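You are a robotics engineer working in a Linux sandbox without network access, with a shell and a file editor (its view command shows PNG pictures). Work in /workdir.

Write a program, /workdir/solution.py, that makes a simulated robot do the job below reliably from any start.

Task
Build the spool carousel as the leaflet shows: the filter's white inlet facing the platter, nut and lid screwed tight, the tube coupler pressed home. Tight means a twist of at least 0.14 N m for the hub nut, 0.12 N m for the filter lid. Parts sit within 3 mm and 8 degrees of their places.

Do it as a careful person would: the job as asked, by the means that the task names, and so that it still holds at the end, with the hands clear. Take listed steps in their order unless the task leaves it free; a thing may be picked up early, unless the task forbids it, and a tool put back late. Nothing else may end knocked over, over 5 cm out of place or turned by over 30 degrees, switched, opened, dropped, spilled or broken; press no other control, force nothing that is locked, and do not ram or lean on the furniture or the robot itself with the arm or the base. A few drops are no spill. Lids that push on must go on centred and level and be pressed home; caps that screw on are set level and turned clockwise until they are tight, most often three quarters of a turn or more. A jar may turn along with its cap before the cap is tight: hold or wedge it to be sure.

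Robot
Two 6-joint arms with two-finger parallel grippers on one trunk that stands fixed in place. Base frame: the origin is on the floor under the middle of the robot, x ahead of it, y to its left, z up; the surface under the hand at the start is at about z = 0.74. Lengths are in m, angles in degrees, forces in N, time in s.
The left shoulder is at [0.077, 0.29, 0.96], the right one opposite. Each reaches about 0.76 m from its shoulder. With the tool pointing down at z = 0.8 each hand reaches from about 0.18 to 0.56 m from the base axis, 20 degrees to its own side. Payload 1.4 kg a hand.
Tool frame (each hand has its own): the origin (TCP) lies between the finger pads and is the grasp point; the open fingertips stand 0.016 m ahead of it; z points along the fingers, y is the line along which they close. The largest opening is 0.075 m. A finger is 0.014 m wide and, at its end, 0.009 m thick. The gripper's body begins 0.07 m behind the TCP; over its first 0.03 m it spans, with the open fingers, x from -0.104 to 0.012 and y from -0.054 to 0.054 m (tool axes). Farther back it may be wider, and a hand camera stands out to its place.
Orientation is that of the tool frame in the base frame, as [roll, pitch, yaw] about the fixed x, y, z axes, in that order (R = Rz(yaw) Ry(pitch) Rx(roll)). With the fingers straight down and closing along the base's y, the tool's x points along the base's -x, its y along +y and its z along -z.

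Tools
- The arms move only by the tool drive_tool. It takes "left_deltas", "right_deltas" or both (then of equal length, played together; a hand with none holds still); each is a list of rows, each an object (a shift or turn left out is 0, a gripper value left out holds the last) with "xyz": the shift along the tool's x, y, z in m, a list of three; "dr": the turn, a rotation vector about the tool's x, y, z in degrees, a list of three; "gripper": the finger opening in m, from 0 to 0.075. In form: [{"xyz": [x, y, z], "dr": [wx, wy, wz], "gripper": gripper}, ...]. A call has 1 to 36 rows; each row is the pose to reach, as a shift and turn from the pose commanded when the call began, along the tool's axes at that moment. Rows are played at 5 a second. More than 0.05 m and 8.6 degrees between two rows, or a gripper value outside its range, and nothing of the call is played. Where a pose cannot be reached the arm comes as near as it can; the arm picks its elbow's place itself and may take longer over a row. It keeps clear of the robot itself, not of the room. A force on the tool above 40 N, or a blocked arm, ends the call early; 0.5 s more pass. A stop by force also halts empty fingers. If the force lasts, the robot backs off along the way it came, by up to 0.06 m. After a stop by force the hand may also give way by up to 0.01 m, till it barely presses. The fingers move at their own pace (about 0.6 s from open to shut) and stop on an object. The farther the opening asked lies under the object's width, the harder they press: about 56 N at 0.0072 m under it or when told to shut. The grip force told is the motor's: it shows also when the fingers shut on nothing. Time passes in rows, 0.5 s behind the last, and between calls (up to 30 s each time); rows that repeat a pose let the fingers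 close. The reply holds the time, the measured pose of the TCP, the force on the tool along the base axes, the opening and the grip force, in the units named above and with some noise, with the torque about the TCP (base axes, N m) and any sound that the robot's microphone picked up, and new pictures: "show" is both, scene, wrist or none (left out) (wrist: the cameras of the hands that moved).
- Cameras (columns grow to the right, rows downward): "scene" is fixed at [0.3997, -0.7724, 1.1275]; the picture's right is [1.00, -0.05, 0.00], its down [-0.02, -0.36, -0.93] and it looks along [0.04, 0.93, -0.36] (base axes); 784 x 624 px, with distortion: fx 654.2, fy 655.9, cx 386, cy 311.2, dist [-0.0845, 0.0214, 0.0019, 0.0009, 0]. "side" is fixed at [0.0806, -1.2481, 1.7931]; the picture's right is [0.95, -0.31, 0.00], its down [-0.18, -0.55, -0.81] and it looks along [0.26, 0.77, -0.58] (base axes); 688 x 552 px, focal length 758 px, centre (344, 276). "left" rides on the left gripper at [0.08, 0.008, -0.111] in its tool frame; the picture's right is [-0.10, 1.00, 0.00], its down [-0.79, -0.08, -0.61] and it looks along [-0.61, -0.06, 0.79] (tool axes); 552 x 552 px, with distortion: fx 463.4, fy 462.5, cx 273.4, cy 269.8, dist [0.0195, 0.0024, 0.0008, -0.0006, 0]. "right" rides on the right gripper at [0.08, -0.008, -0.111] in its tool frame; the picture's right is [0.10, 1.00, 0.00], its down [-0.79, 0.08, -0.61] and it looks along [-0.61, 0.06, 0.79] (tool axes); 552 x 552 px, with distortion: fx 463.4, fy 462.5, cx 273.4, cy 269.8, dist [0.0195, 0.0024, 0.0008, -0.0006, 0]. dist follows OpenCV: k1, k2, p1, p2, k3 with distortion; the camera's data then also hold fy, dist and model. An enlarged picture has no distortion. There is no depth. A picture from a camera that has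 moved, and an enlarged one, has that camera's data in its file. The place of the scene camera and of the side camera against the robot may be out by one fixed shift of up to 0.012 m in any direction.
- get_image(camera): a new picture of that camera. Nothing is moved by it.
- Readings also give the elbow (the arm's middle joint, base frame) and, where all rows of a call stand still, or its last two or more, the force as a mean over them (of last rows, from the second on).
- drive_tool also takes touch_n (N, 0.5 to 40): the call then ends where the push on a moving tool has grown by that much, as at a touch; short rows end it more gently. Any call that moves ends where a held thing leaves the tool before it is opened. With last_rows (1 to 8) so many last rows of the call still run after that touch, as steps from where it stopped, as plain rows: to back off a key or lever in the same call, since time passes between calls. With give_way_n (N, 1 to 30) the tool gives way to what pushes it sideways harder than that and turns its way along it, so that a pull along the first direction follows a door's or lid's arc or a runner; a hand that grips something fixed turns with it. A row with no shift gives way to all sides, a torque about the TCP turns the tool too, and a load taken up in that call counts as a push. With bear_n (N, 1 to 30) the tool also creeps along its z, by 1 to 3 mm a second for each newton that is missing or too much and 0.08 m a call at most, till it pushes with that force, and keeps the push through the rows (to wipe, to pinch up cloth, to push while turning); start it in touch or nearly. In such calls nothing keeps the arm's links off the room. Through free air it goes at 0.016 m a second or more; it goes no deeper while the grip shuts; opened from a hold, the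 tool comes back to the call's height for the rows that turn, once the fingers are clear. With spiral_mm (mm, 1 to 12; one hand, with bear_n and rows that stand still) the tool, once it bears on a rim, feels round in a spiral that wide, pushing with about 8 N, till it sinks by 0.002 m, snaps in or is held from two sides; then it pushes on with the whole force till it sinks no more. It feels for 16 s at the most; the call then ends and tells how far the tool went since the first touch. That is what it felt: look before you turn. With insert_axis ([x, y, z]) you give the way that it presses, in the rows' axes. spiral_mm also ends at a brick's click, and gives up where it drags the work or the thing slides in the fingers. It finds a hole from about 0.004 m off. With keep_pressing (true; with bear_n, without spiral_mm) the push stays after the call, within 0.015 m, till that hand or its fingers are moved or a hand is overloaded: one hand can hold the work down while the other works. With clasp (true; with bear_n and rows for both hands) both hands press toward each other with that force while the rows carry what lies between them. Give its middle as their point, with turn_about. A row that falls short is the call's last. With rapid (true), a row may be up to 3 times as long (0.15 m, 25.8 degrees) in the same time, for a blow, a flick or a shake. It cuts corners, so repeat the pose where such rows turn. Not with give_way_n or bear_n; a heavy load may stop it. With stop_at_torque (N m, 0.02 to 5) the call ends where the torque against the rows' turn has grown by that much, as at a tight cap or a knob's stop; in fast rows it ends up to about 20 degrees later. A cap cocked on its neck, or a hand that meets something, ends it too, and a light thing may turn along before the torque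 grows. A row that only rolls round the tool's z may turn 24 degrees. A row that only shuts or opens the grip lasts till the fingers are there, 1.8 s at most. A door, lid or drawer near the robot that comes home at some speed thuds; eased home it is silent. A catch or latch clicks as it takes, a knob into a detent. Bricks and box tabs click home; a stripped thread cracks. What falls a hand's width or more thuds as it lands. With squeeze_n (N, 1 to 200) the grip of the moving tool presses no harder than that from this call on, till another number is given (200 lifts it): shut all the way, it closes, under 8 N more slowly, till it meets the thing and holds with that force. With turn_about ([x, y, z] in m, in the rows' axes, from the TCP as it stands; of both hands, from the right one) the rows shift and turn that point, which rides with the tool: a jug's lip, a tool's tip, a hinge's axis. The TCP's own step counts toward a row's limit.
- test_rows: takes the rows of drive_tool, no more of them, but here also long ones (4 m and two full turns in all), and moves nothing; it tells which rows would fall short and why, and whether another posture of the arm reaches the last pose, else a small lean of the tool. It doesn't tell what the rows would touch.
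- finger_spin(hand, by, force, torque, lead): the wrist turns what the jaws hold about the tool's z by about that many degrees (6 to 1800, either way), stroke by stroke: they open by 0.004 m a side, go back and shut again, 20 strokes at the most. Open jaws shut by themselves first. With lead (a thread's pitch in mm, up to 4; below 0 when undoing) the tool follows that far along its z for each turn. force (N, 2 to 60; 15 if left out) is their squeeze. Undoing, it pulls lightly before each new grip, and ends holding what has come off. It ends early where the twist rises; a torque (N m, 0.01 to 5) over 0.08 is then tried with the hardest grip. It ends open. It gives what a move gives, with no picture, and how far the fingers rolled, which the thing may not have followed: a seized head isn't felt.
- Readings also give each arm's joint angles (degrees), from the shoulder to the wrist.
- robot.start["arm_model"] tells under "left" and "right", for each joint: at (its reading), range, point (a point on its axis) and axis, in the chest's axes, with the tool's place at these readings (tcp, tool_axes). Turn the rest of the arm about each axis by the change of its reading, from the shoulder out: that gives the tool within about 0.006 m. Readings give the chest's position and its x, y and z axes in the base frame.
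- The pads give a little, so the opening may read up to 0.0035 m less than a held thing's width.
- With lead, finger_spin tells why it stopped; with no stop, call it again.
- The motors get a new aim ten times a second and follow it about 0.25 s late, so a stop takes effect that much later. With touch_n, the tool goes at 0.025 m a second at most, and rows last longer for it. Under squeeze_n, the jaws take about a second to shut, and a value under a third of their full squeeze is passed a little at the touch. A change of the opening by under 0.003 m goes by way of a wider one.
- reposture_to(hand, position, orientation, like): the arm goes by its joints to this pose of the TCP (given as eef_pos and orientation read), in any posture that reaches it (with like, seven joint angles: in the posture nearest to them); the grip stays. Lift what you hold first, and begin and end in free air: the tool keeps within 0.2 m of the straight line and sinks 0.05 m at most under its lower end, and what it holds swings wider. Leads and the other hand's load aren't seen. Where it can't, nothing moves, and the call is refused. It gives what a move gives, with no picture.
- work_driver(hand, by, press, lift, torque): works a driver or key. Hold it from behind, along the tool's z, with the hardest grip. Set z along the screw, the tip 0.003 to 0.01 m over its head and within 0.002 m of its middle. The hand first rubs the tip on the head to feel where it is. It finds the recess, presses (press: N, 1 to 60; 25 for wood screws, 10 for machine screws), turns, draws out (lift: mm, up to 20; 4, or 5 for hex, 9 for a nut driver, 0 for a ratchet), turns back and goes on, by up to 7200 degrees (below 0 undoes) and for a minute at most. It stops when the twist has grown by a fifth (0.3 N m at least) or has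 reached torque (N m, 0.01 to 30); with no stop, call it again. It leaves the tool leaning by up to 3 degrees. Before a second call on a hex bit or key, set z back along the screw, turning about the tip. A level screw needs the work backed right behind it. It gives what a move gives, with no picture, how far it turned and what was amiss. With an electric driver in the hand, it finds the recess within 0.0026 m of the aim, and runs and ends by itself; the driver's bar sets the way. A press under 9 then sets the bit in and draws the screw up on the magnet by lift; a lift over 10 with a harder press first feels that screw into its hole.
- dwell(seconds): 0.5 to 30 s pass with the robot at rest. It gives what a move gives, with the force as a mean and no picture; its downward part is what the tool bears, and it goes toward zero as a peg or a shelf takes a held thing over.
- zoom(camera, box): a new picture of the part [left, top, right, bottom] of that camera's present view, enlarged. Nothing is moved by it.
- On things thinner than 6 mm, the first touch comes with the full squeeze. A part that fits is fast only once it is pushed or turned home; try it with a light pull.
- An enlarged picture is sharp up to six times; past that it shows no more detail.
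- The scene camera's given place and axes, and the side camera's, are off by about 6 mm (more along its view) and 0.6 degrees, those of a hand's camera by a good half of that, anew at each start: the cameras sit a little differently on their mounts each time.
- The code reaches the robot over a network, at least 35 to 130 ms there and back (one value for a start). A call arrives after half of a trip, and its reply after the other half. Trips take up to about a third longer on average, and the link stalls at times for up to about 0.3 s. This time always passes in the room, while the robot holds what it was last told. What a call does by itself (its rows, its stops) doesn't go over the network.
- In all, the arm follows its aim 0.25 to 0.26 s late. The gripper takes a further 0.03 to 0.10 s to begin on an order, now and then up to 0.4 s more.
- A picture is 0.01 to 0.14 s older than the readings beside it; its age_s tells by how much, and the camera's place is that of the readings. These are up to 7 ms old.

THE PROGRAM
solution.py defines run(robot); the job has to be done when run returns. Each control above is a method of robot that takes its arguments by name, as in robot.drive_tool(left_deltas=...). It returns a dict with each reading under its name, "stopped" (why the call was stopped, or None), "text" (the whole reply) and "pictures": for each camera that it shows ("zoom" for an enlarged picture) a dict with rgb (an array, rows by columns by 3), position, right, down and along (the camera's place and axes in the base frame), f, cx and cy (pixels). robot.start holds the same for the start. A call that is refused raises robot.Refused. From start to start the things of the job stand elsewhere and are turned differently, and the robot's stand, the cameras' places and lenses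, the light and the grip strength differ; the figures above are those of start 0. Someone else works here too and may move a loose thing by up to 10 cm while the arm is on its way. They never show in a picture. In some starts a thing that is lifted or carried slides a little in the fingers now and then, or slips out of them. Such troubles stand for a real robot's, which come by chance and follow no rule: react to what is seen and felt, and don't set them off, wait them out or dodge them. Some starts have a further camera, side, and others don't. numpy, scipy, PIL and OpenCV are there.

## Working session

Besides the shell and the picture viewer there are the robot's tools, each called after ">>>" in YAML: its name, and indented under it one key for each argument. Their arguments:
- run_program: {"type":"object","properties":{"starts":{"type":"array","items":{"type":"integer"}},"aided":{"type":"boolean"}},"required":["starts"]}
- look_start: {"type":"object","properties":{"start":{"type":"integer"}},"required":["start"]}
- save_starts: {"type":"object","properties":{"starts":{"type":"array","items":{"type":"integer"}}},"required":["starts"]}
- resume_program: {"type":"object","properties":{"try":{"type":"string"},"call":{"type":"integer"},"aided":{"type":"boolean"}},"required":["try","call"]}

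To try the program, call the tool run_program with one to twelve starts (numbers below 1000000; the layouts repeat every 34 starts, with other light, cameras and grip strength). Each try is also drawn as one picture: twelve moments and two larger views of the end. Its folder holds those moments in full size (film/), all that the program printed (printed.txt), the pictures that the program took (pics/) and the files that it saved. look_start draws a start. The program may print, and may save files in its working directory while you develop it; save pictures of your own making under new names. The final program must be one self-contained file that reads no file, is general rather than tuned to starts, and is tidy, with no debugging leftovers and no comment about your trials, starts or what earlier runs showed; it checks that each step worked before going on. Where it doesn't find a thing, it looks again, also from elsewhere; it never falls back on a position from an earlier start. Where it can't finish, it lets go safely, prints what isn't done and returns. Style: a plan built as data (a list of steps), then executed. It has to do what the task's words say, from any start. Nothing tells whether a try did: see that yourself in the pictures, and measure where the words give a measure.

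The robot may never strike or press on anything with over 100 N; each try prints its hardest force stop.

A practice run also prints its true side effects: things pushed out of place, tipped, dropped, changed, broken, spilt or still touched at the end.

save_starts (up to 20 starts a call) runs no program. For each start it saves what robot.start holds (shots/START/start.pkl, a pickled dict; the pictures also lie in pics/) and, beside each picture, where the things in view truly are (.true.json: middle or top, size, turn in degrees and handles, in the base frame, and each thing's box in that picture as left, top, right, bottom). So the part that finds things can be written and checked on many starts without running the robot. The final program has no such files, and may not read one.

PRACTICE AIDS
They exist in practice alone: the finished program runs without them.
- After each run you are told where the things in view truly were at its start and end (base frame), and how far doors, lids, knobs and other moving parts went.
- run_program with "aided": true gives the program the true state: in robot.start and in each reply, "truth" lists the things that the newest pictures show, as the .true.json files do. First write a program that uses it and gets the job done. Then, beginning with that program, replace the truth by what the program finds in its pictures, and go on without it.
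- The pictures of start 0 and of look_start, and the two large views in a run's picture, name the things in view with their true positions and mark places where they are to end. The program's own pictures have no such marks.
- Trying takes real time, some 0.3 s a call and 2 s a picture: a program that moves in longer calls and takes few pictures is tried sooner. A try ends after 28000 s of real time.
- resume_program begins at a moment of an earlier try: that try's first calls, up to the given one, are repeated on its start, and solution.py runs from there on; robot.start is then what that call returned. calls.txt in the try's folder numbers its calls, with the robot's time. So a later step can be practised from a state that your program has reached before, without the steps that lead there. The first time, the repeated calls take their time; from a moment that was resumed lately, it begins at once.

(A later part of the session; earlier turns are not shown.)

```bash
cd /workdir; cat src/j_grasps.py src/k_handling.py
```

```text
# ---------------------------------------------------------------------------------------------
# Choosing how to hold a part
# ---------------------------------------------------------------------------------------------

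YAWS = np.arange(0, 360, 10)
PAD = np.array([0, 0, 11 * MM])
HOVER = 22 * MM
AWKWARD = 7.0


@dataclass(frozen=True)
class Seat:
    """Where a part is to go. It may be turned there by any multiple of `turns` degrees.

    It begins to engage `entry` above its pose, and the fingers let go of it `drop` above it.
    """
    pose: np.ndarray
    turns: int = 10
    entry: float = 0.0
    drop: float = 0.0
    stroke: int = 0


def grasps(part, things):
    """Tool poses in a part's frame, by pitch and yaw. The part's axis runs through PAD."""
    tips = KINDS[part.kind].tips * MM
    if part.upright:
        pitches, tips = np.r_[-20:46:5], max(tips, floor_under(part.middle, things) - part.pose[2, 3] - 1.5 * MM)
    else:
        pitches = np.r_[-80:-40:5, 45:81:5]
    heights = tips + 5 * MM * np.cos(pitches * DEG) + 6 * MM * abs(np.sin(pitches * DEG))
    if part.kind == 'ball':
        caged = any(t.kind == 'cage' and apart(t.pose, part.pose) < t.shape.radius + 0.01 for t in things)
        heights[:] = part.shape.radius + 3.5 * MM * caged
    row = [tool_pose(UP * height, 0, pitch * DEG) @ pose(p=-PAD) for height, pitch in zip(heights, pitches)]
    return np.array([spin(yaw * DEG) for yaw in YAWS]) @ np.array(row)[:, None]


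def either_end(part):
    """The frames, in its own, that a part may be given: of a lying felt either end may become the top."""
    reversed_frame = pose(np.diag([1.0, -1.0, -1.0]), UP * part.shape.height)
    return [np.eye(4)] + [reversed_frame] * (part.kind == 'felt' and not part.upright)


def shortfall(value, enough):
    return np.maximum(1 - value / enough, 0) ** 2


def effort(arm, poses, room, opening, lift, fussiness):
    """How awkward each of some tool poses is; infinite where the hand cannot get down to it from `lift` above.

    `fussiness` is how much it matters that the camera looks down steeply, which makes it judge distances well.
    """
    T = poses.reshape(-1, 4, 4)
    reach = np.minimum(arm.room(T), arm.room(pose(p=UP * lift) @ T))
    costs, within = np.full(len(T), np.inf), reach > 3 * DEG
    if within.any():
        T, eye, spheres = T[within], arm.camera[:3, 3], hull(opening)
        gaps = room.gaps(T, spheres)
        fingers, body = (gaps[:, chosen].min(1) for chosen in (spheres[:, 3] < 6 * MM, spheres[:, 3] > 6 * MM))
        sight = room.clearance(T, np.c_[np.linspace(0.25 * eye, eye, 12), np.full(12, 7 * MM)])
        slant = np.arccos(T[:, 2, :3] @ unit(eye - PAD))
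        q = arm.true.inverse(T)
        costs[within] = (3 * shortfall(reach[within], 20 * DEG) + 5 * shortfall(fingers, 7 * MM) + 3 * shortfall(body, 22 * MM)
                         + 3 * (sight < 0) + fussiness * (np.maximum(slant - 30 * DEG, 0) / (20 * DEG)) ** 2
                         + 0.3 / np.tan(np.minimum(q[:, 2] - 14 * DEG, 90 * DEG)) ** 2
                         + 0.2 * q[:, 5] ** 2 + 4 * np.minimum(q[:, 1], 0) ** 2 + 0.5 * np.arccos(-T[:, 2, 2].clip(-1, 1)) ** 2
                         + np.where((fingers > 0.5 * MM) & (body > 4 * MM), 0, np.inf))
    return costs.reshape(poses.shape[:-2])


def taking_effort(arm, kind, poses, room):
    """The effort of taking a part with the tool at each pose of a table."""
    allowed = np.isin(YAWS, KINDS[kind].sides) & (abs(poses[..., 2, 1]) < 0.18) & (poses[..., 2, 2] < -0.6)
    costs = np.full(allowed.shape, np.inf)
    costs[allowed] = effort(arm, poses[allowed], room, KINDS[kind].opening, 0.025, 0.3)
    return costs + 30 * poses[..., 2, 1] ** 2


def putting_effort(arm, kind, table, seat, room):
    """The effort of putting a part in its seat with the tool at each pose of a table, and of turning it there."""
    costs = effort(arm, raised(seat.pose, seat.drop) @ table, room, KINDS[kind].width * MM + 8 * MM,
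                   seat.entry - seat.drop + HOVER, 1.0 if seat.entry else 0.1)
    return np.mean([np.roll(costs, k, -1) for k in range(seat.stroke // 10 + 1)], 0)


def best_turned(costs, turns):
    """For each grasp the least cost, if the part may be turned by multiples of `turns` degrees."""
    return np.min([np.roll(costs, turn // 10, -1) for turn in range(0, 360, turns)], 0)


def unlike(poses, T):
    """Roughly the angle by which each of some poses is turned from T."""
    return np.linalg.norm(poses[..., :3, :3] - T[:3, :3], axis=(-2, -1))


# ---------------------------------------------------------------------------------------------
# Taking parts up and setting them down
# ---------------------------------------------------------------------------------------------

SQUEEZE = 25


class Misfit(Trouble):
    """The load cannot go to its seat the way it is held."""


@dataclass(eq=False)
class Load:
    """A part in a hand. In the tool's frame, `held` is its pose as last seen and `expected` as known otherwise."""
    arm: Arm
    part: Thing
    held: np.ndarray
    expected: np.ndarray
    width: float

    @property
    def spheres(self):
        dots = apply(self.held, self.part.shape.dots[::4])
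        return np.c_[dots, np.full(len(dots), 2 * MM)]

    @property
    def gone(self):
        return self.arm.width < self.width - 0.005

    def update(self):
        self.part.pose = self.arm.pose @ self.held

    def feel(self):
        """Checks that the part is still in the fingers."""
        self.update()
        if self.gone:
            raise Trouble(f'the {self.part.kind} slipped out of the fingers')

    def height(self, T):
        """How far the part is above where it would be with the tool at T."""
        return self.arm.error(T, self.held[:3, 3])[2]

    def push(self, path, force):
        """Moves along a path, at the height at which the part is now, while pushing it down."""
        push, height = -UP * force, self.height(path[0])
        torque = np.cross(path[-1][:3, :3] @ self.held[:3, 3], push)
        self.arm.follow([raised(T, height) for T in path], hold=1, free=False, wrench=np.r_[push, torque])


class Handler(Bench):
    """Takes parts up, carries them and sets them down."""

    def __init__(self, robot, plan):
        super().__init__(robot, plan)
        self.load, self.tried = None, []

    def choose(self, part, seat, arms, near=None):
        """The (cost, arm, grasp) that best takes a part to a seat; `near` is a tool pose to keep to."""
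        table, options = grasps(part, self.besides(part)), []
        for arm, end in product(arms, either_end(part)):
            poses, room = part.pose @ end @ table, self.room(arm, part)
            costs = taking_effort(arm, part.kind, poses, room)
            rows = np.isfinite(costs).any(1)
            if part.kind == 'ball':
                costs += putting_effort(arm, part.kind, grasps(part, []), seat, room).min()
            else:
                costs[rows] += best_turned(putting_effort(arm, part.kind, table[rows], seat, room), seat.turns)
            for tried_arm, T in self.tried:
                if tried_arm is arm and np.linalg.norm(T[:3, 3] - part.middle) < 0.05:
                    costs += 3 * np.exp(-4 * unlike(poses, T) ** 2)
            change = 0 if near is None else 3 * np.minimum(unlike(poses, near), 0.5)
            best = np.unravel_index((costs + change).argmin(), costs.shape)
            options.append((costs[best], arm, end @ table[best]))
        return min(options, key=lambda option: option[0])

    def over(self, arm, part, grasp, gap):
        """The tool's pose for a grasp, raised till the fingertips are `gap` above the part and what it sits on."""
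        T = part.pose @ grasp
        return above(arm, T, self.top_at(part.pose, 0.01) + gap - apply(T, FINGERTIPS)[:, 2].min())

    def top_at(self, T, radius):
        """The height of the highest thing that stands within some radius of a pose."""
        return max((t.top for t in self.things if apart(t.pose, T) < radius and t.kind not in ('leaflet', 'tray')), default=TABLE)

    def approach(self, part, seat, arm, grasp):
        """Brings the open fingers just over a part. Gives the grasp, now chosen from close by, that takes it to a seat."""
        opening = KINDS[part.kind].opening
        T, room = self.over(arm, part, grasp, 0.025), self.room(arm)
        lookouts = [above(arm, T, height) for height in np.arange(0, 0.1, 0.01)]
        self.go(arm, lookouts[(room.clearance(lookouts, hull(WIDE_OPEN)) > 0.012).argmax()], WIDE_OPEN)
        self.track_around(arm.look(), part.middle)
        for reach in (0.01, 0.003):
            self.locate(arm, part, reach)
            cost, _, grasp = self.choose(part, seat, [arm], arm.goal)
            log('  grasp', f'{cost:.2f}', tool_text(part.pose @ grasp))  #DEV
            if cost == np.inf:
                raise Trouble(f'there is no room to take the {part.kind}')
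            if arm.width > opening + 0.003:
                arm.grip(opening, squeeze_n=SQUEEZE)
            T = self.over(arm, part, grasp, 0.006)
            change = difference(T, arm.goal)
            if np.linalg.norm(change[3:]) > 12 * DEG:
                self.go(arm, T, show=False)
            elif np.linalg.norm(change[:3]) > 3 * MM or np.linalg.norm(change[3:]) > 3 * DEG:
                arm.glide(T, 0.015, hold=1)
        return grasp

    def seize(self, part, seat, arm, grasp):
        """Shuts the fingers on a part, in such a way that it can go to a seat."""
        kind, grasp = KINDS[part.kind], self.approach(part, seat, arm, grasp)
        T = part.pose @ grasp
        self.tried.append((arm, T))
        for _ in range(3):
            arm.descend(T, 1.2 * MM, PAD)
            log('  down', arm.error(T, PAD) / MM, 'q3 %.0f' % (arm.q[2] / DEG))  #DEV
            before = arm.pose
            arm.grip(0, squeeze_n=SQUEEZE)
            log('  shut', f'{arm.width / MM:.1f}', arm.reading('gripper_force'), arm.error(T, PAD) / MM)  #DEV
            gripped = -4 < arm.width / MM - kind.width < 1.5
            if gripped and arm.error(T, PAD)[2] < kind.slack * MM:
                held = inv(nudged(before, difference(arm.pose, before) * 0.7)) @ part.pose @ either_end(part)[int(grasp[2, 2] > 0)]
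                held = pose(swing(held[:3, 2], held[:3, 2] * [1, 0, 1]) @ held[:3, :3], held[:3, 3] * [1, 0, 1])
                self.load = Load(arm, part, held, held, arm.width)
                return
            arm.grip(kind.opening)
            if not gripped:
                break
        raise Trouble(f'the fingers did not get hold of the {part.kind}')

    def lift(self):
        arm = self.load.arm
        arm.follow([above(arm, arm.goal, 0.035 * t) for t in eased(3)], hold=1, free=False)
        self.load.feel()

    def sight_load(self, view):
        """Measures how the load sits in the fingers; it may have slid or tipped in them."""
        load = self.load
        load.update()
        part, shape, across = load.part, load.part.shape, unit(view.tool[:3, 1] * [1, 1, 0])
        axes = np.kron(np.eye(2), np.c_[np.cross(across, UP), across, UP])
        firm, loose = (axes @ np.diag(np.square(np.r_[np.array(shifts) * MM, np.array(turns) * DEG])) @ axes.T
                       for shifts, turns in (((0.8, 0.4, 0.6), (0.6, 1.5, 3)), ((2.5, 0.4, 4), (1, 6, 4))))
        others, expected = in_the_way(view, shape, part.pose, self.besides(part)), view.tool @ load.expected
        tried = [slide(view, shape, part.pose @ spin(turn), 0.003, others) for turn in shape.turns if abs(turn) < 7 * DEG]
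        fit = fit_edges([view], shape, max(tried, key=lambda pair: pair[1])[0], firm, 1.2 * MM, others, expected)
        moved = np.linalg.norm(fit.pose[:3, 3] - expected[:3, 3]) > 2.5 * MM
        log('  held', f'{fit.share:.2f} {fit.seen:.0f}', step_text(fit.pose, expected, axes))  #DEV
        if moved or fit.share < 0.62:
            pad = apply(view.tool, PAD)
            guesses = [raised(nudged(pose(p=pad), np.r_[0, 0, 0, across * tilt * DEG]) @ shifted(expected, -pad), -sink * MM)
                       for sink in (-4, 0, 4, 8, 12) for tilt in (-10, 0, 10)]
            tried = sorted((slide(view, shape, T, 0.005, others) for T in guesses), key=lambda pair: -pair[1])
            slid = max((fit_edges([view], shape, T, loose, 1.5 * MM, others, expected) for T, _ in tried[:4]), key=lambda fit: fit.share)
            log('  slid', f'{slid.share:.2f} {slid.seen:.0f}', step_text(slid.pose, expected, axes))  #DEV
            if slid.share > max(0.45, fit.share + (-0.02 if moved else 0.08)):
                fit, load.expected = slid, inv(view.tool) @ slid.pose
        show(view, f'held {part.kind} {fit.share:.2f}', [(shape, fit.pose, others)])  #DEV
        if fit.share < 0.3:
            raise Misfit(f'the {part.kind} does not sit in the fingers as it should')
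        load.held, part.pose = inv(view.tool) @ fit.pose, fit.pose

    def carry(self, seat):
        """Carries the load over a seat. Gives the turn about the seat's axis with which it is to go in."""
        load = self.load
        arm, part, turns = load.arm, load.part, np.array([spin(yaw * DEG) for yaw in YAWS])
        room = self.room(arm, part)
        if part.kind == 'ball':
            table, middle = grasps(Thing('ball', seat.pose), []), part.shape.middle
            R = table[:, 0][putting_effort(arm, 'ball', table, seat, room).min(1).argmin()][:3, :3].T
            load.held = load.expected = pose(R, apply(load.held, middle) - R @ middle)
        costs = putting_effort(arm, part.kind, turns @ inv(load.held), replace(seat, drop=seat.drop + 1.5 * MM), room)
        costs[YAWS % seat.turns > 0] = np.inf
        if costs.min() == np.inf:
            raise Misfit(f'there is no room to put the {part.kind} down')
        turn = turns[costs.argmin()]
        nearby = [t.top for t in self.built if apart(t.pose, seat.pose) < 0.06]
        height = max([seat.entry + HOVER] + [top + 0.008 - seat.pose[2, 3] for top in nearby])
        T = above(arm, seat.pose @ turn @ inv(load.held), height)
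        log('  put', f'{costs.min():.2f}', tool_text(T))  #DEV
        self.go(arm, T, load=load)
        load.feel()
        return turn

    def release(self):
        """Lets go of the load, opening as far as there is room, and lifts the hand clear of it."""
        load, self.load = self.load, None
        arm, part = load.arm, load.part
        load.update()
        room, openings = self.room(arm, part), np.minimum((KINDS[part.kind].width + np.array([20, 14, 8])) * MM, WIDE_OPEN)
        gaps = np.array([room.clearance(arm.pose, hull(opening))[0] for opening in openings])
        arm.grip(openings[(gaps > min(4 * MM, gaps[-1] - 0.5 * MM)).argmax()])
        self.withdraw(arm, self.top_at(part.pose, 0.01))

    def withdraw(self, arm, height):
        """Lifts a hand straight up till its fingertips are above some height."""
        T = arm.pose
        rise = max(height + 0.012 - apply(T, [0, 0, 0.016])[2], 0.005)
        arm.follow([above(arm, T, rise * t) for t in eased(rise / 0.012)], hold=2, show=True)

    def free_seats(self, part):
        """Some free places on the table, among the other parts, where a part may be set down."""
        points = level_grid(0.02, bounds=((0.24, 0.58), (-0.36, 0.42))).reshape(-1, 3)
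        points = points[(points[:, :2] @ self.area.equations[:, :2].T + self.area.equations[:, 2]).max(1) < 0.02]
        boxes = [box for t in self.besides(part) if t.kind != 'leaflet' for box in footprints(t.shape, t.pose)]
        gaps = Room(boxes + self.clutter, self.all('leaflet')[0].pose, self.wall).distance(points) - part.shape.radius
        merit = np.minimum(gaps, 0.03 + 1.4 * part.shape.middle[2]) - 0.1 * np.linalg.norm(points[:, :2] - [0.38, 0], axis=1)
        seats = []
        for i in np.argsort(-merit):
            if gaps[i] > 0.012 and len(seats) < 6 and all(np.linalg.norm(points[i] - s.pose[:3, 3]) > 0.07 for s in seats):
                seats.append(Seat(pose(p=points[i])))
        return seats

    def set_down(self, seat):
        """Sets the load down on the table."""
        load = self.load
        arm, part = load.arm, load.part
        turn = self.carry(seat)
        with suppress(Misfit):
            self.sight_load(arm.zoom(part.middle, part.shape.size + 0.01))
        T = seat.pose @ turn @ inv(load.held)
        arm.glide(raised(T, 0.005), 0.01, hold=1)
        arm.glide(raised(T, -0.002), 0.003, hold=1, free=False)
        self.release()
        part.pose = shifted(seat.pose @ turn, (part.pose[:3, 3] - seat.pose[:3, 3]) * [1, 1, 0])

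    def put_aside(self):
        """Sets the load down on any free place that the hand gets to."""
        for seat in self.free_seats(self.load.part):
            with suppress(Misfit):
                return self.set_down(seat)
        raise Trouble(f'there is no free place for the {self.load.part.kind}')

    def ways(self, part, seat):
        """The (cost, arm, grasp, part, place) of each way to begin: directly, or by setting the part or a tall neighbour elsewhere."""
        tall = [t for t in self.besides(part, *self.built) if t.kind == 'post' and min(apart(t.pose, T) for T in (part.pose, seat.pose)) < 0.16]
        options = [(*self.choose(part, seat, self.arms), part, seat)]
        for mover in [part] + tall:
            was, places = mover.pose, self.free_seats(mover)
            if mover is part and (seat.turns == 360 or not part.upright):
                rest = shifted(was, -np.r_[part.middle[:2], floor_under(part.middle, self.things)])
                turned = [Seat(place.pose @ spin(turn * DEG) @ rest, 360) for place in places for turn in range(0, 360, 45)]
                places = turned if part.upright else places + turned
            for place in places:
                cost, arm, grasp = self.choose(mover, place, self.arms)
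                if cost < options[0][0]:
                    mover.pose = place.pose
                    cost = 0.4 * cost + self.choose(part, seat, self.arms)[0] + {'washer': 10, 'post': 3}.get(mover.kind, 2)
                    mover.pose = was
                    options.append((cost, arm, grasp, mover, place))
        return options

    def fetch(self, kind, seat):
        """Picks up a part for a seat; where that is awkward or out of reach, after a detour."""
        for _ in range(4):
            if not self.loose(kind):
                self.recover(kind, self.base.middle)
            if not self.loose(kind):
                raise Trouble(f'the {kind} is not to be seen')
            best = min(((*self.choose(part, seat, self.arms), part, seat) for part in self.loose(kind)), key=lambda option: option[0])
            if best[0] > AWKWARD:
                self.scrutinize(best[3])
                best = min(self.ways(best[3], seat), key=lambda option: option[0])
            cost, arm, grasp, part, place = best
            log(part.kind, arm.name, f'{cost:.2f}', tool_text(part.pose @ grasp), f'VIA {place.pose[:2, 3]}' * (place is not seat))  #DEV
            if cost == np.inf:
                raise Trouble(f'the {kind} is out of reach')
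            self.seize(part, place, arm, grasp)
            self.lift()
            if place is seat:
                return
            self.set_down(place)
        raise Trouble(f'the {kind} could not be brought within reach')
```

```bash
cd /workdir; cat src/l_screwing.py src/m_fitting.py src/n_plan.py
```

```text
# ---------------------------------------------------------------------------------------------
# Screwing
# ---------------------------------------------------------------------------------------------

@dataclass(frozen=True)
class Thread:
    """length and pitch are in mm, twist is what counts as tight in N m, and play is how far,
    in degrees, the part that bears the thread can turn either way from its middle."""
    length: float
    pitch: float
    twist: float
    play: float = 0.0

    @property
    def angle(self):
        return 360 * self.length / self.pitch


class Winder:
    """Turns a load on its thread, in strokes between which the fingers open and go back. Angles are in degrees."""

    WRIST_FRICTION = 0.07
    GAP = 15 * MM

    def __init__(self, load, thread, T, room):
        self.load, self.thread, self.seat, self.angle = load, thread, T @ load.held, 0.0
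        self.start = load.height(T) + 0.7 * MM + self.sunk
        angles = np.arange(-240, 241, 5)
        costs = effort(load.arm, np.array([self.tool(a) for a in angles]), room, load.width + self.GAP, thread.length * MM, 0)
        barred = angles[costs > min(costs[angles == 0][0] + 3, 12)]
        self.ends = min(barred[barred > 0], default=245) - 5, max(barred[barred < 0], default=-245) + 5
        log('  range', self.ends, load.arm.q / DEG)  #DEV

    @property
    def sunk(self):
        return min(max(self.load.part.wound, 0) / self.thread.angle, 1) * self.thread.length * MM

    def tool(self, angle, height=0.0):
        return raised(self.seat, height) @ spin(angle * DEG) @ inv(self.load.held)

    def turn(self, by, force):
        """Turns clockwise (back, if `by` is negative) as far as the stroke goes. Gives the torque against that."""
        end = np.clip(self.angle - by, *sorted(self.ends))
        self.load.push([self.tool(a) for a in np.linspace(self.angle, end, int(abs(by) / 8.1) + 2)[1:]], force)
        self.load.feel()
        self.load.part.wound += self.angle - end
        self.angle = end
        log(f'  turn {self.load.part.wound:.0f} at {end:.0f}', self.load.arm.error(self.tool(end), self.load.held[:3, 3]) / MM, self.load.arm.reading('wrist_force'), self.load.arm.reading('torque'), sound(self.load.arm))  #DEV
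        return self.load.arm.reading('torque')[2]

    def stroke(self, by, force):
        """Turns like `turn`, with a new grip first if the stroke is at its end."""
        begin, end = self.ends[::int(np.sign(by))]
        if abs(self.angle - end) < 3:
            self.regrip(begin)
        return self.turn(by, force)

    def regrip(self, towards):
        """Takes a new grip, a whole number of lobes further round."""
        load, height = self.load, self.start - self.sunk
        arm, lobe = load.arm, load.part.shape.period / DEG
        back = np.trunc((towards - self.angle) / lobe) * lobe
        if back == 0:
            raise Trouble(f'there is no room to turn the {load.part.kind}')
        arm.grip(load.width + self.GAP)
        arm.follow([self.tool(self.angle + back * t, height + 4 * MM * t) for t in eased(abs(back) / 8)], hold=1)
        self.angle += back
        arm.descend(self.tool(self.angle, height), 2 * MM, PAD)
        log('  back', arm.error(self.tool(self.angle, height), PAD) / MM)  #DEV
        arm.grip(0, squeeze_n=SQUEEZE)
        log('  shut', f'{arm.width / MM:.1f}')  #DEV
        if abs(arm.width - load.width) > 3 * MM:
            raise Trouble(f'the fingers did not get hold of the {load.part.kind} again')

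    def tighten(self):
        """Turns till the twist is well over what counts as tight, or stays over it. Tells whether it came to that."""
        part, thread, torques = self.load.part, self.thread, [self.WRIST_FRICTION] * 8
        while part.wound < thread.angle + 720:
            twists = (np.array(torques[-8:]) - np.percentile(torques, 30)) / thread.twist
            if twists[-1] > 3 or twists[-2:].min() > 2 or twists.min() > 1.3:
                return True
            by, force = (3, 9) if twists[-1] > 0.65 else (40, 4) if part.wound < 0.85 * thread.angle else (8, 4)
            torques.append(self.stroke(by, force))
        return False

    def relax(self):
        """Eases off. Where there is play, turns back till no twist is left, and then to the middle of it."""
        for _ in range(8 if self.thread.play else 0):
            if self.turn(-3, 3) < 0.02:
                break
        self.turn(-self.thread.play, 0)

    def undo(self):
        part = self.load.part
        part.wound = min(part.wound, self.thread.angle)
        while part.wound > -60:
            self.stroke(-40, 0)


# ---------------------------------------------------------------------------------------------
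# Fitting parts
# ---------------------------------------------------------------------------------------------

GIVE = 0.25 * MM
ATTEMPTS = 8


@dataclass(frozen=True, eq=False)
class Step:
    """One part of the leaflet: it goes to `seat` in the frame of the part `onto`.

    entry and drop: how far above the seat, in mm, it begins to engage and the fingers let go of it;
    turns: it may be turned by multiples of so many degrees; press (N at the most) or thread: what makes it fast.
    """
    kind: str
    onto: str
    seat: np.ndarray
    entry: float
    drop: float = 0.0
    turns: int = 10
    press: float = 0.0
    thread: Thread = None


class Fitter(Handler):
    """Puts parts in their places on the base."""

    def __init__(self, robot, plan):
        super().__init__(robot, plan)
        self.mishaps = Trouble, robot.Refused, ValueError

    def seat(self, step):
        """The seat of a step's part, as things stand now."""
        return Seat(self.onto(step).pose @ step.seat, step.turns, step.entry * MM, step.drop * MM, 90 * bool(step.thread))

    def onto(self, step):
        return next(t for t in self.built if t.kind == step.onto)

    # Lining up

    def sight_base(self, view, *enlarged):
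        """Brings the base's pose up to date from pictures taken in one place; if it has been moved, it is looked for."""
        base = self.base
        others = in_the_way(view, base.shape, base.pose, self.besides(base))
        level = pose(p=[*base.pose[:2, 3], TABLE]) @ spin(heading(base.pose))
        spread = [3 * MM, 3 * MM, 0.8 * MM, 0.2 * DEG, 0.2 * DEG, 2 * DEG]
        fit = fit_edges([view], base.shape, level, spread, 2 * MM, others)
        if fit.share < 0.7:
            fits = [fit_edges([view], base.shape, slide(view, base.shape, level, 0.012, others)[0], spread, 3 * MM, others), fit]
            fit = max(fits, key=lambda fit: fit.share)
        show(view, f'base {fit.share:.2f}', [(base.shape, fit.pose, others)])  #DEV
        log('  base', f'{fit.share:.2f} {fit.seen:.0f}', step_text(fit.pose, base.pose), f'z {(fit.pose[2, 3] - TABLE) / MM:.1f}')  #DEV
        if fit.seen < 25:
            return
        if fit.share < 0.45:
            self.seek_base(self.working)
            raise Trouble('the base was not where it had been')
        if enlarged:
            wide = fit  #DEV
            fit = fit_edges([view, *enlarged], base.shape, fit.pose, spread, 0.6 * MM, others, level)
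            log('  close', f'{fit.share:.2f} {fit.seen:.0f}', step_text(fit.pose, wide.pose))  #DEV
        self.shift(base, fit.pose)

    def seek_base(self, arm):
        """Looks for the base, first from where the hand is and then from higher up."""
        base, load = self.base, self.load
        on_top = [(part.shape, inv(base.pose) @ part.pose) for part in self.built[1:]]
        for view in self.looks(arm, base.middle, 6, (0.3, 0.38), load):
            carried = [(load.part.shape, arm.pose @ load.held)] if load else []
            fit = find_base(view, lambda B: carried + [(shape, B @ local) for shape, local in on_top])
            if fit:
                log('  base found', f'{fit.share:.2f}', step_text(fit.pose, base.pose))  #DEV
                self.shift(base, pose(p=[*fit.pose[:2, 3], TABLE]) @ spin(heading(fit.pose)))
                return

    def line_up(self, step, turn):
        """Measures the load and its seat afresh. Gives the tool's pose that puts it in the seat."""
        load, onto = self.load, self.onto(step)
        arm, part = load.arm, load.part
        load.feel()
        wide, entry = arm.look(), raised(self.seat(step).pose, step.entry * MM)[:3, 3]
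        view = arm.zoom((part.middle + entry) / 2, part.shape.size + np.linalg.norm(part.middle - entry) / 2 + 0.006)
        self.sight_load(view)
        self.sight_base(wide, view)
        if onto is not self.base:
            spread = [1 * MM, 1 * MM, 0.2 * MM, 0.3 * DEG, 0.3 * DEG, 5 * DEG]
            fit = self.measure(arm, onto, spread=spread, reach=0.002, view=None if onto.shape.size > 0.05 else view)
            if fit:
                self.shift(onto, fit.pose)
        seat = self.seat(step).pose @ turn
        if step.turns == 10:
            seat = seat @ spin(heading(inv(seat) @ part.pose))
        return seat @ inv(load.held)

    # Putting in

    def insert(self, step):
        """Puts the load in its seat. A miss tells how high it sits in the fingers, which pictures tell less well."""
        load, entry = self.load, step.entry * MM
        arm = load.arm
        if step.drop and step.kind != 'ball':
            tips = apply(inv(load.held), FINGERTIPS)[:, 2].min() / MM
            step = replace(step, drop=step.drop + max(KINDS[step.kind].tips - tips, 0))
        turn = self.carry(self.seat(step))
        for _ in range(5):
            T = self.line_up(step, turn)
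            arm.descend(raised(T, entry + 5 * MM), 1.2 * MM, load.held[:3, 3])
            log('  settled', arm.error(T, load.held[:3, 3]) / MM)  #DEV
            T = self.line_up(step, turn)
            log('  before', arm.error(T, load.held[:3, 3]) / MM, 'q3 %.0f' % (arm.q[2] / DEG))  #DEV
            load.part.wound = 0
            self.lower(step, T)
            if self.fasten(step, T):
                return
            log('  MISS')  #DEV
            side_look(arm, load.part.middle)  #DEV
            excess, sight = entry - 0.5 * MM - load.height(T), unit(arm.camera[:3, 3] - load.held[:3, 3])
            if abs(excess) < 5 * MM:
                load.expected = load.held = shifted(load.held, 0.7 * excess * sight / max(arm.pose[2, :3] @ sight, 0.5))
            self.back_out(step, T)
        raise Misfit(f'the {step.kind} does not go in')

    def back_out(self, step, T):
        arm = self.load.arm
        arm.goal = arm.pose
        arm.glide(above(arm, arm.pose, step.entry * MM + 0.014 - self.load.height(T)), 0.008, hold=2, free=False, show=True)

    def sink(self, T, height, pace):
        """Lowers the load to some height above its seat. Tells whether it got there."""
        load = self.load
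        load.arm.glide(raised(T, height), pace, hold=2, free=False)
        log(f'  sunk to {height / MM:.0f}:', load.arm.error(T, load.held[:3, 3]) / MM, load.arm.reading('wrist_force'), sound(load.arm))  #DEV
        return load.height(T) < height + 2.5 * MM

    def lower(self, step, T):
        """Lowers the load slowly through the mouth of its seat and, if it goes in, the rest of the way."""
        first = step.entry - 8 if step.thread else max(step.entry - 6, step.drop)
        if self.sink(T, first * MM, 0.003) and first > step.drop and not step.thread:
            self.sink(T, step.drop * MM, 0.008)

    def fasten(self, step, T):
        """Brings a load that is in the mouth of its seat home. Tells whether it got there."""
        load = self.load
        if step.thread:
            return self.screw(step.thread, T)
        if step.press and load.height(T) < max(step.entry - 3, 8) * MM:
            self.press(T, step.press)
            return load.part.fast or load.height(T) < 2 * MM
        if step.drop + 2.5 < load.height(T) / MM < step.entry - 4:
            self.press(T, 7)
            self.sink(T, step.drop * MM, 0.004)
        return load.height(T) < (step.drop + (4.5 if step.kind == 'ball' else 2.5)) * MM

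    def press(self, T, force):
        """Presses the load down harder and harder, up to some force or till just after it snaps in, and eases off."""
        load = self.load
        for push in range(3, int(force) + 1, 4):
            snapped = load.part.fast
            if load.height(T) < -5 * MM - push * GIVE:
                raise Misfit(f'nothing bears the {load.part.kind}')
            load.push([T], push)
            log('  press', push, load.arm.error(T, load.held[:3, 3]) / MM, load.arm.reading('wrist_force'), sound(load.arm))  #DEV
            load.part.fast = snapped or 'snap' in str(load.arm.reply.get('heard'))
            if snapped:
                break
        load.push([T], 0)
        log('  eased', load.arm.error(T, load.held[:3, 3]) / MM)  #DEV

    def screw(self, thread, T):
        """Screws the load tight. If it jams early or never gets tight, it is screwed off again."""
        load = self.load
        for force in (6, 3):
            load.push([T], force)
            log('  bear', force, load.arm.error(T, load.held[:3, 3]) / MM)  #DEV
        if load.height(T) > (thread.length + 3.5) * MM:
            return False
        try:
            winder = Winder(load, thread, T, self.room(load.arm, load.part))
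            if winder.tighten() and load.part.wound > 0.6 * thread.angle:
                load.part.fast = True
                winder.relax()
            else:
                winder.undo()
        except self.mishaps:
            self.release()
            raise
        return load.part.fast

    # Checking

    def examine(self, step, part):
        """Looks for a part in its seat, if need be from several sides. Takes its pose and tells whether it is there."""
        arm, rises = self.working, [0] if part.kind == 'ball' else [0, 3, 7, 12]
        spread = [0.6 * MM, 0.6 * MM, (max(rises) + 0.1) * MM, 2 * DEG, 2 * DEG, 10 * DEG]
        part.pose = self.seated(step, part.pose)
        for view in self.looks(arm, part.middle, 3, (0.18, 0.22)):
            self.built.append(part)
            try:
                self.sight_base(view)
            finally:
                self.built.remove(part)
            view = arm.zoom(part.middle + UP * 0.004, part.shape.size + 0.014)
            fit = self.measure(arm, part, [raised(part.pose, rise * MM) for rise in rises], spread, 0.002, view)
            if fit:
                part.pose = raised(self.seated(step, fit.pose), fit.pose[2, 3] - part.pose[2, 3])
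                return True
        return False

    def seated(self, step, T):
        """The pose of a step's part in its seat, turned as it is at T."""
        seat = self.seat(step).pose
        return seat @ spin(heading(inv(seat) @ T))

    def stands_proud(self, step, part):
        return not part.fast and part.pose[2, 3] - self.seat(step).pose[2, 3] > (3.5 + step.drop / 2) * MM

    def inspect(self, step, part):
        """Checks that a part that has been let go sits in its place, and counts it as built."""
        found = self.examine(step, part)
        side_look(self.working, part.middle)  #DEV
        if not found and not part.fast:
            self.lose(part)
            raise Trouble(f'the {part.kind} did not stay in its place')
        if self.stands_proud(step, part):
            raise Trouble(f'the {part.kind} stands too high')
        part.pose = self.seated(step, part.pose)
        self.built.append(part)

    # Carrying out a step

    def attempt(self, step):
        """Goes on with a step from wherever its part is: on the table, in the hand or already in its seat."""
        seat = self.seat(step)
        part = next((t for t in self.loose(step.kind) if t.upright and apart(t.pose, seat.pose) < 4 * MM), None)
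        if self.load is None and part is None:
            self.fetch(step.kind, seat)
        if self.load and not self.load.part.fast:
            self.insert(step)
        elif self.load is None and not part.fast and (step.press or step.thread or self.stands_proud(step, part)):
            self.seize(part, seat, *self.choose(part, seat, self.arms)[1:])
            T = self.seated(step, part.pose) @ inv(self.load.held)
            if not self.fasten(step, T):
                self.back_out(step, T)
                self.insert(step)
        if self.load:
            part = self.load.part
            self.load.feel()
            self.release()
        self.inspect(step, part)

    def regain(self, step, mishap):
        """Sets things right after a mishap, so that a step can be attempted again."""
        arm, load = self.working, self.load
        if arm is None:
            return
        arm.take(arm.robot.dwell(seconds=1.0))
        if load is None:
            self.withdraw(arm, self.top_at(arm.pose, 0.04))
        elif load.gone:
            self.release()
            in_seat = load.part.kind == step.kind and apart(load.part.pose, self.seat(step).pose) < 0.03
            if not (in_seat and self.examine(step, load.part)):
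                self.lose(load.part)
        elif not load.part.fast and (isinstance(mishap, Misfit) or load.part.kind != step.kind):
            self.put_aside()

    def perform(self, step):
        self.tried, mishap = [], None
        log('STEP', step.kind, 't', max(arm.reply['t'] for arm in self.arms))  #DEV
        for _ in range(ATTEMPTS):
            try:
                if mishap:
                    self.regain(step, mishap)
                return self.attempt(step)
            except self.mishaps as error:
                mishap = error
                log('TROUBLE', error if isinstance(error, Trouble) else traceback.format_exc())  #DEV
        raise Trouble(str(mishap))

    def finish(self):
        """Sets down whatever is still held, and takes the hand away."""
        with suppress(*self.mishaps):
            if self.load and not self.load.gone and not self.load.part.fast:
                self.put_aside()
        with suppress(*self.mishaps):
            if self.load:
                self.release()
        with suppress(*self.mishaps):
            if self.working:
                self.park(self.working)


# ---------------------------------------------------------------------------------------------
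# The plan
# ---------------------------------------------------------------------------------------------

PLAN = [
    Step('cage', 'base', at(z=6), entry=61),
    *[Step('ball', 'cage', at(turn=pocket) @ at(42), entry=4, drop=4) for pocket in range(0, 360, 60)],
    Step('platter', 'base', at(z=25), entry=42),
    Step('adapter', 'platter', at(z=4), entry=22),
    Step('bearing', 'base', at(z=44), entry=23, drop=5.7),
    Step('washer', 'base', at(z=51), entry=16, drop=6.5),
    Step('nut', 'base', at(z=53), entry=14, thread=Thread(length=8, pitch=1.25, twist=0.14)),
    Step('post', 'base', at(120, 0, 6), entry=20, turns=90, press=11),
    Step('housing', 'base', at(120, 0, 72), entry=14, turns=360, press=11),
    Step('felt', 'housing', at(z=18), entry=20, drop=12),
    Step('lid', 'housing', at(z=32), entry=6, thread=Thread(length=3, pitch=1.5, twist=0.12, play=6)),
    Step('coupler', 'lid', at(z=6.7), entry=6, press=27),
]


def run(robot):
    fitter, left = Fitter(robot, PLAN), list(PLAN)
    try:
        fitter.prepare()
        while left:
            fitter.perform(left[0])
            left.pop(0)
    except fitter.mishaps as mishap:
        print(f'Stopped: {mishap}.')
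    finally:
        fitter.finish()
    print('Not fitted: ' + ', '.join(step.kind for step in left) + '.' if left else 'The carousel is built.')
```

```bash
cd /workdir; cat src/c_parts.py src/h_room.py
```

```text
# ---------------------------------------------------------------------------------------------
# The kit. Each part has its origin in the middle of its underside; the base has it under the axle.
# ---------------------------------------------------------------------------------------------

def at(x=0.0, y=0.0, z=0.0, turn=0.0):
    """A pose given in mm and degrees."""
    return pose(rot(UP * turn * DEG), np.array([x, y, z]) * MM)


def make_base():
    wall = [(x, side * x, z) for x, z in ((6.2, 6), (10.2, 6), (10.2, 26), (7.2, 26), (6.2, 25)) for side in (-1, 1)]
    return Shape([plate('dark', (-71.9, 139.9), (-71.9, 71.9), (1.8, 6), 0.8), tube('steel', 36, 48, 6, 6.05),
                  Turned('steel', [(0, 6), (3.87, 6), (3.87, 65.6), (2.9, 67), (0, 67)])]
                 + [Convex('orange', wall, at(120, turn=a)) for a in range(0, 360, 90)], 2 * np.pi)


def make_cage():
    solids = [tube('yellow', 4.4, 12, 0, 17.2)]
    for turn in range(0, 360, 60):
        pocket = at(turn=turn) @ at(42)
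        solids += [tube('yellow', 9.95, 13.5, 0, 6.1, pocket), block('yellow', (11, 29.5), (-3, 3), (0, 4.5), at(turn=turn)),
                   block('yellow', (12.5, 29.5), (-3, 3), (0, 4.5), pocket @ at(turn=120))]
    return Shape(solids, 60 * DEG)


def make_housing():
    cup = [(0, 14.6), (15.4, 14.6), (16, 15.2), (16, 32.2), (13.45, 32.2), (13.45, 37.8), (10.55, 37.8), (10.55, 18), (0, 18)]
    inlet = [(0, 15.5), (4, 15.5), (4, 21.2), (4.9, 24.2), (0, 24.2)]
    return Shape([prism('orange', 4, [(10.2, 0), (10.2, 14.6)]), Turned('orange', cup),
                  Turned('pale', inlet, pose(rot([0, -np.pi / 2, 0]), UP * 24.3 * MM))], 2 * np.pi)


def make_tray():
    pin = [(0, 6), (6.5, 6), (6.5, 16), (3.5, 16), (3.5, 21), (0, 21)]
    return Shape([block('pale', (-140, 140), (-50, 50), (2, 6)), block('pale', (-10, 10), (-10, 10), (6, 18), at(0, 27.5)),
                  tube('pale', 3.2, 6.8, 6, 15, at(55, 27.5))]
                 + [Turned('pale', pin, at(x, 27.5)) for x in (-115, -60)]
                 + [tube('pale', 6.5, 9.5, 6, 9, at(x, -27.3)) for x in range(-115, 116, 46)], 2 * np.pi)


def make_leaflet():
    """The leaning sheet, known by the teal disc in its lower corner."""
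    sheet = pose(rot([0, -61.7 * DEG, 0]), np.array([-21.7, 0, 3.4]) * MM)
    return Shape([block('pale', (0, 297), (-85, 334), (-3, 0), sheet), block('dark', (11, 79.7), (-65.3, 34.9), (0, 0.05), sheet),
                  tube('teal', 12, 29.5, 0.05, 0.1, sheet @ at(45.8))], 2 * np.pi)


SHAPES = {
    'base': make_base(), 'cage': make_cage(), 'housing': make_housing(), 'tray': make_tray(), 'leaflet': make_leaflet(),
    'ball': Shape([Ball('steel', 9.5)]),
    'platter': Shape([disc('teal', 4.6, 65, 4, 0.8), tube('dark', 52, 60, 4, 4.3),
                      Turned('teal', [(4.6, 4), (17, 4), (17, 25.3), (16.3, 26), (11.4, 26), (11.4, 19), (4.6, 19)])]),
    'adapter': Shape([Turned('pale', [(17.45, 0), (25.75, 0), (25.75, 11.7), (21.65, 21.8), (17.45, 21.8)])]),
    'bearing': Shape([disc('steel', 4.05, 11, 7, 0.55), tube('red', 6, 9.42, 7, 7.03)]),
    'washer': Shape([disc('yellow', 4.6, 9.95, 2, 0.45)]),
    'nut': Shape([disc('green', 4.4, 14.2, 12, 0.3, lobes=(10, 1.75))], 36 * DEG),
    'post': Shape([prism('blue', 4, [(5, 0), (6.03, 1), (6.03, 79), (5, 80)])], 90 * DEG),
    'felt': Shape([disc('pink', 0, 10, 19.2, 0.95)]),
    'lid': Shape([disc('dark', 3.2, 17.6, 12.7, 0.45, lobes=(18, 0.88))], 20 * DEG),
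    'coupler': Shape([Turned('yellow', [(0, 0), (2, 0), (2.95, 1.2), (2.95, 6), (0, 6)]), prism('yellow', 6, [(6, 6), (6, 17)]),
                      tube('blue', 0, 5.03, 17, 20), tube('pale', 0, 2, 20, 46)], 60 * DEG),
}
TRAY_SEATS = {'bearing': at(-115, 27.5, 16), 'washer': at(-60, 27.5, 16), 'post': at(0, 27.5, 6)}


def lying(radius, roll=0.0):
    """The pose of a part that has fallen on its side."""
    return at(z=radius) @ pose(rot([0, np.pi / 2, 0])) @ at(turn=roll)


@dataclass(frozen=True)
class Spot:
    """How a grey part shows from above: a disc, at some height, that is brighter (sign 1) or darker than a ring."""
    height: float
    disc: float
    ring: float
    sign: int
    least: float


@dataclass(frozen=True)
class Kind:
    """How to find and hold a part.

    cue: the colour or the Spot that gives it away; rests: the poses in which it may lie;
    width, tips and slack: where the fingers take it, as its width, their ends' height and how much higher these may be, in mm;
    sides: the yaws, in degrees, from which the hand may take it.
    """
    cue: object
    rests: tuple = (at(),)
    width: float = 0.0
    tips: float = 0.0
    slack: float = 4.0
    sides: tuple = tuple(range(0, 360, 10))

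    @property
    def opening(self):
        """How far the fingers are open, in m, as they come down on it."""
        return (self.width + 11) * MM


KINDS = {
    'leaflet': Kind('teal'),
    'platter': Kind('teal', width=34, tips=10),
    'cage': Kind('yellow', width=24, tips=8),
    'post': Kind('blue', (at(z=6), lying(6)), width=12, tips=58, sides=(0, 90, 180, 270)),
    'bearing': Kind('red', (at(z=16), at()), width=22, tips=2.5, slack=2),
    'washer': Kind('yellow', (at(z=16), at()), width=20, tips=-4, slack=3),
    'tray': Kind('pale'),
    'housing': Kind('orange', (at(), lying(16, 90), lying(16, 0), lying(16, -90)), width=32, tips=16,
                    sides=tuple(yaw % 360 for side in (0, 180) for yaw in range(side - 40, side + 41, 10))),
    'nut': Kind('green', width=27.5, tips=3),
    'felt': Kind('pink', (at(), lying(10)), width=20, tips=10),
    'coupler': Kind('blue', (at(), lying(6)), width=12, tips=9.5, sides=tuple(range(30, 360, 60))),
    'adapter': Kind(Spot(22, 13, 19.5, -1, 10), width=51.5, tips=3),
    'lid': Kind(Spot(8, 14, 27, -1, 20), width=35, tips=3),
    'ball': Kind(Spot(13, 2.5, 8, 1, 12), width=19, tips=4.5, slack=3),
}


# ---------------------------------------------------------------------------------------------
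# Keeping clear of things
# ---------------------------------------------------------------------------------------------

def hull(opening):
    """Spheres (x, y, z, radius) that cover the hand and its camera, in the tool's frame."""
    half = opening / 2 / MM
    finger = [(x, y, z, 1) for x in (-6, 0, 6) for y in (1, 8) for z in (15, 7)]
    finger += [(x, 4.5, z, 5) for z, far in ((4, -14), (-4, -21), (-12, -28)) for x in np.arange(2, far, -7.0)]
    finger += [(x, y, z, 8) for z, far, ys in ((-24, -38, (7,)), (-36, -52, (8, 12)), (-48, -74, (8, 17)), (-58, -96, (8, 23)))
               for x in np.arange(0, far, -12.0) for y in ys]
    spheres = [(x, side * (half + y), z, r) for x, y, z, r in finger for side in (-1, 1)]
    spheres += [(x, y, -76, 15) for x in np.linspace(-92, 0, 5) for y in np.linspace(-42, 42, 5)]
    spheres += [(-48, 0, z, 42) for z in (-115, -160, -205, -245)] + [(x, 0, -130, 14) for x in (10, 30, 50)]
    return np.array(spheres + [(88, 0, -125, 28)]) * MM


def footprints(shape, T):
    """Upright, rounded boxes (x, y, angle, half length, half width, rounding, top) around a shape's solids."""
    boxes = []
    for solid in shape.solids:
        frame = T @ solid.frame
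        corners = apply(frame, solid.corners())
        if isinstance(solid, Turned) and abs(frame[2, 2]) > 0.97:
            boxes.append((*corners[:, :2].mean(0), 0, 0, 0, solid.radius, corners[:, 2].max()))
        else:
            centre, size, angle = cv2.minAreaRect(corners[:, :2].astype(np.float32))
            boxes.append((*centre, angle * DEG, size[0] / 2, size[1] / 2, 0, corners[:, 2].max()))
    return boxes


class Room:
    """What stands on and around the table: boxes that reach down to it, the leaning leaflet and the wall."""

    def __init__(self, boxes=(), leaflet=None, wall=0.42):
        self.boxes, self.leaflet, self.wall = np.array(list(boxes) + footprints(SHELF, np.eye(4))), leaflet, wall

    def distance(self, points):
        """How far points are from the nearest obstacle; distances over 0.1 may come out too large."""
        x, y, z = np.moveaxis(points, -1, 0)
        gaps = self.wall - y
        if self.leaflet is not None:
            sheet = SHAPES['leaflet'].solids[0]
            up, along, ahead = np.moveaxis(apply(inv(self.leaflet @ sheet.frame), points), -1, 0)
            low, high = sheet.points.min(0), sheet.points.max(0)
            gaps = np.minimum(gaps, np.maximum.reduce([ahead, up - high[0], along - high[1], low[1] - along]))
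        low, high = np.array([x.min(), y.min(), z.min()]) - 0.1, np.array([x.max(), y.max()]) + 0.1
        for cx, cy, angle, length, width, rounding, top in self.boxes.astype(points.dtype):
            reach = np.hypot(length, width) + rounding
            if top > low[2] and low[0] - reach < cx < high[0] + reach and low[1] - reach < cy < high[1] + reach:
                c, s = np.cos(angle), np.sin(angle)
                u, v = abs(c * (x - cx) + s * (y - cy)) - length, abs(c * (y - cy) - s * (x - cx)) - width
                aside = np.hypot(np.maximum(u, 0), np.maximum(v, 0)) + np.minimum(np.maximum(u, v), 0) - rounding
                above = z - top
                gap = np.hypot(np.maximum(aside, 0), np.maximum(above, 0)) + np.minimum(np.maximum(aside, above), 0)
                gaps = np.minimum(gaps, gap)
        return gaps

    def gaps(self, poses, spheres):
        """The distance from any obstacle of spheres that ride with each of some poses. Small ones may graze the table."""
        poses = np.asarray(poses, np.float32).reshape(-1, 4, 4)
        points = spheres[:, :3].astype(np.float32) @ poses[:, :3, :3].transpose(0, 2, 1) + poses[:, None, :3, 3]
        table = points[..., 2] - TABLE + np.where(spheres[:, 3] > 6 * MM, 0, 6 * MM)
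        return np.minimum(self.distance(points), table) - spheres[:, 3]

    def clearance(self, poses, spheres):
        return self.gaps(poses, spheres).min(1)


def bearing_of(arm, point):
    """The direction in which a point lies from an arm's shoulder."""
    return bearing(point - arm.chain.shoulder)


def above(arm, T, height):
    """A pose raised by `height` and, where the arm is too short for that, drawn in towards it."""
    inward = -polar(1.0, bearing_of(arm, T[:3, 3]), 0.0)
    poses = np.array([shifted(T, UP * height + inward * d) for d in np.arange(0, 0.1, 0.001)])
    room = arm.room(poses)
    good = room > min(2 * DEG, arm.room(T))
    return poses[good.argmax() if good.any() else room.argmax()]


def sweep(arm, start, end, step):
    """Poses along the straight line between two postures in joint space."""
    a, b = arm.true.inverse(start), arm.true.inverse(end)
    poses = [arm.true.forward(a + (b - a) * t) for t in np.linspace(0, 1, 7)]
    moves = np.array([difference(p, q) for p, q in zip(poses[1:], poses)])
    rows = 6 * max(np.linalg.norm(moves[:, :3], axis=1).max() / step, np.linalg.norm(moves[:, 3:], axis=1).max() / (8.8 * DEG))
    return [arm.true.forward(a + (b - a) * t) for t in eased(rows)]


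def route(arm, end, room, spheres, step=0.045):
    """A way to a pose: up as far as needed, across, and down."""
    start, best = arm.goal, None
    wanted = min(0.022, room.clearance([start, end], spheres).min() + 0.015)
    for level in min(start[2, 3], end[2, 3]) + np.arange(0, 0.26, 0.02):
        up, down = (max(level - T[2, 3], 0) for T in (start, end))
        ends = np.array([above(arm, start, up), above(arm, end, down)])
        if arm.room(ends).min() < 0:
            continue
        across = sweep(arm, *ends, 0.015)
        gap = room.clearance(across, spheres).min()
        if best is None or gap > best[0] + MM:
            best = gap, up, down, ends
        if gap >= wanted:
            break
    if best is None or best[0] < 2 * MM:
        raise Trouble(f'no clear way for the {arm.name} arm')
    _, up, down, ends = best
    rise = [above(arm, start, up * t) for t in eased(up / 0.035)] if up else []
    sink = [above(arm, end, down * (1 - t)) for t in eased(down / 0.03)] if down else []
    return rise + sweep(arm, *ends, step) + sink


def viewpoints(arm, point, room, distances):
    """Tool poses from which the camera sees a point well clear of the fingers."""
    poses = [tool_pose((0, 0, 0), bearing_of(arm, point) + turn * DEG, pitch * DEG)
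             for turn, pitch in product(range(-90, 91, 15), range(-25, 45, 5))]
    sight = unit(np.array([0, -0.19, 1]))
    poses = np.array([shifted(T, point - apply(T @ arm.camera, sight * d)) for T in poses for d in distances])
    poses = poses[arm.room(poses) > 4 * DEG]
    if len(poses):
        hidden = SHELF.solids[0].blocks((poses @ arm.camera)[:, :3, 3], point - [0.02, 0, 0])
        poses = poses[(room.clearance(poses, hull(WIDE_OPEN)) > 0.02) & ~hidden]
    return poses
```

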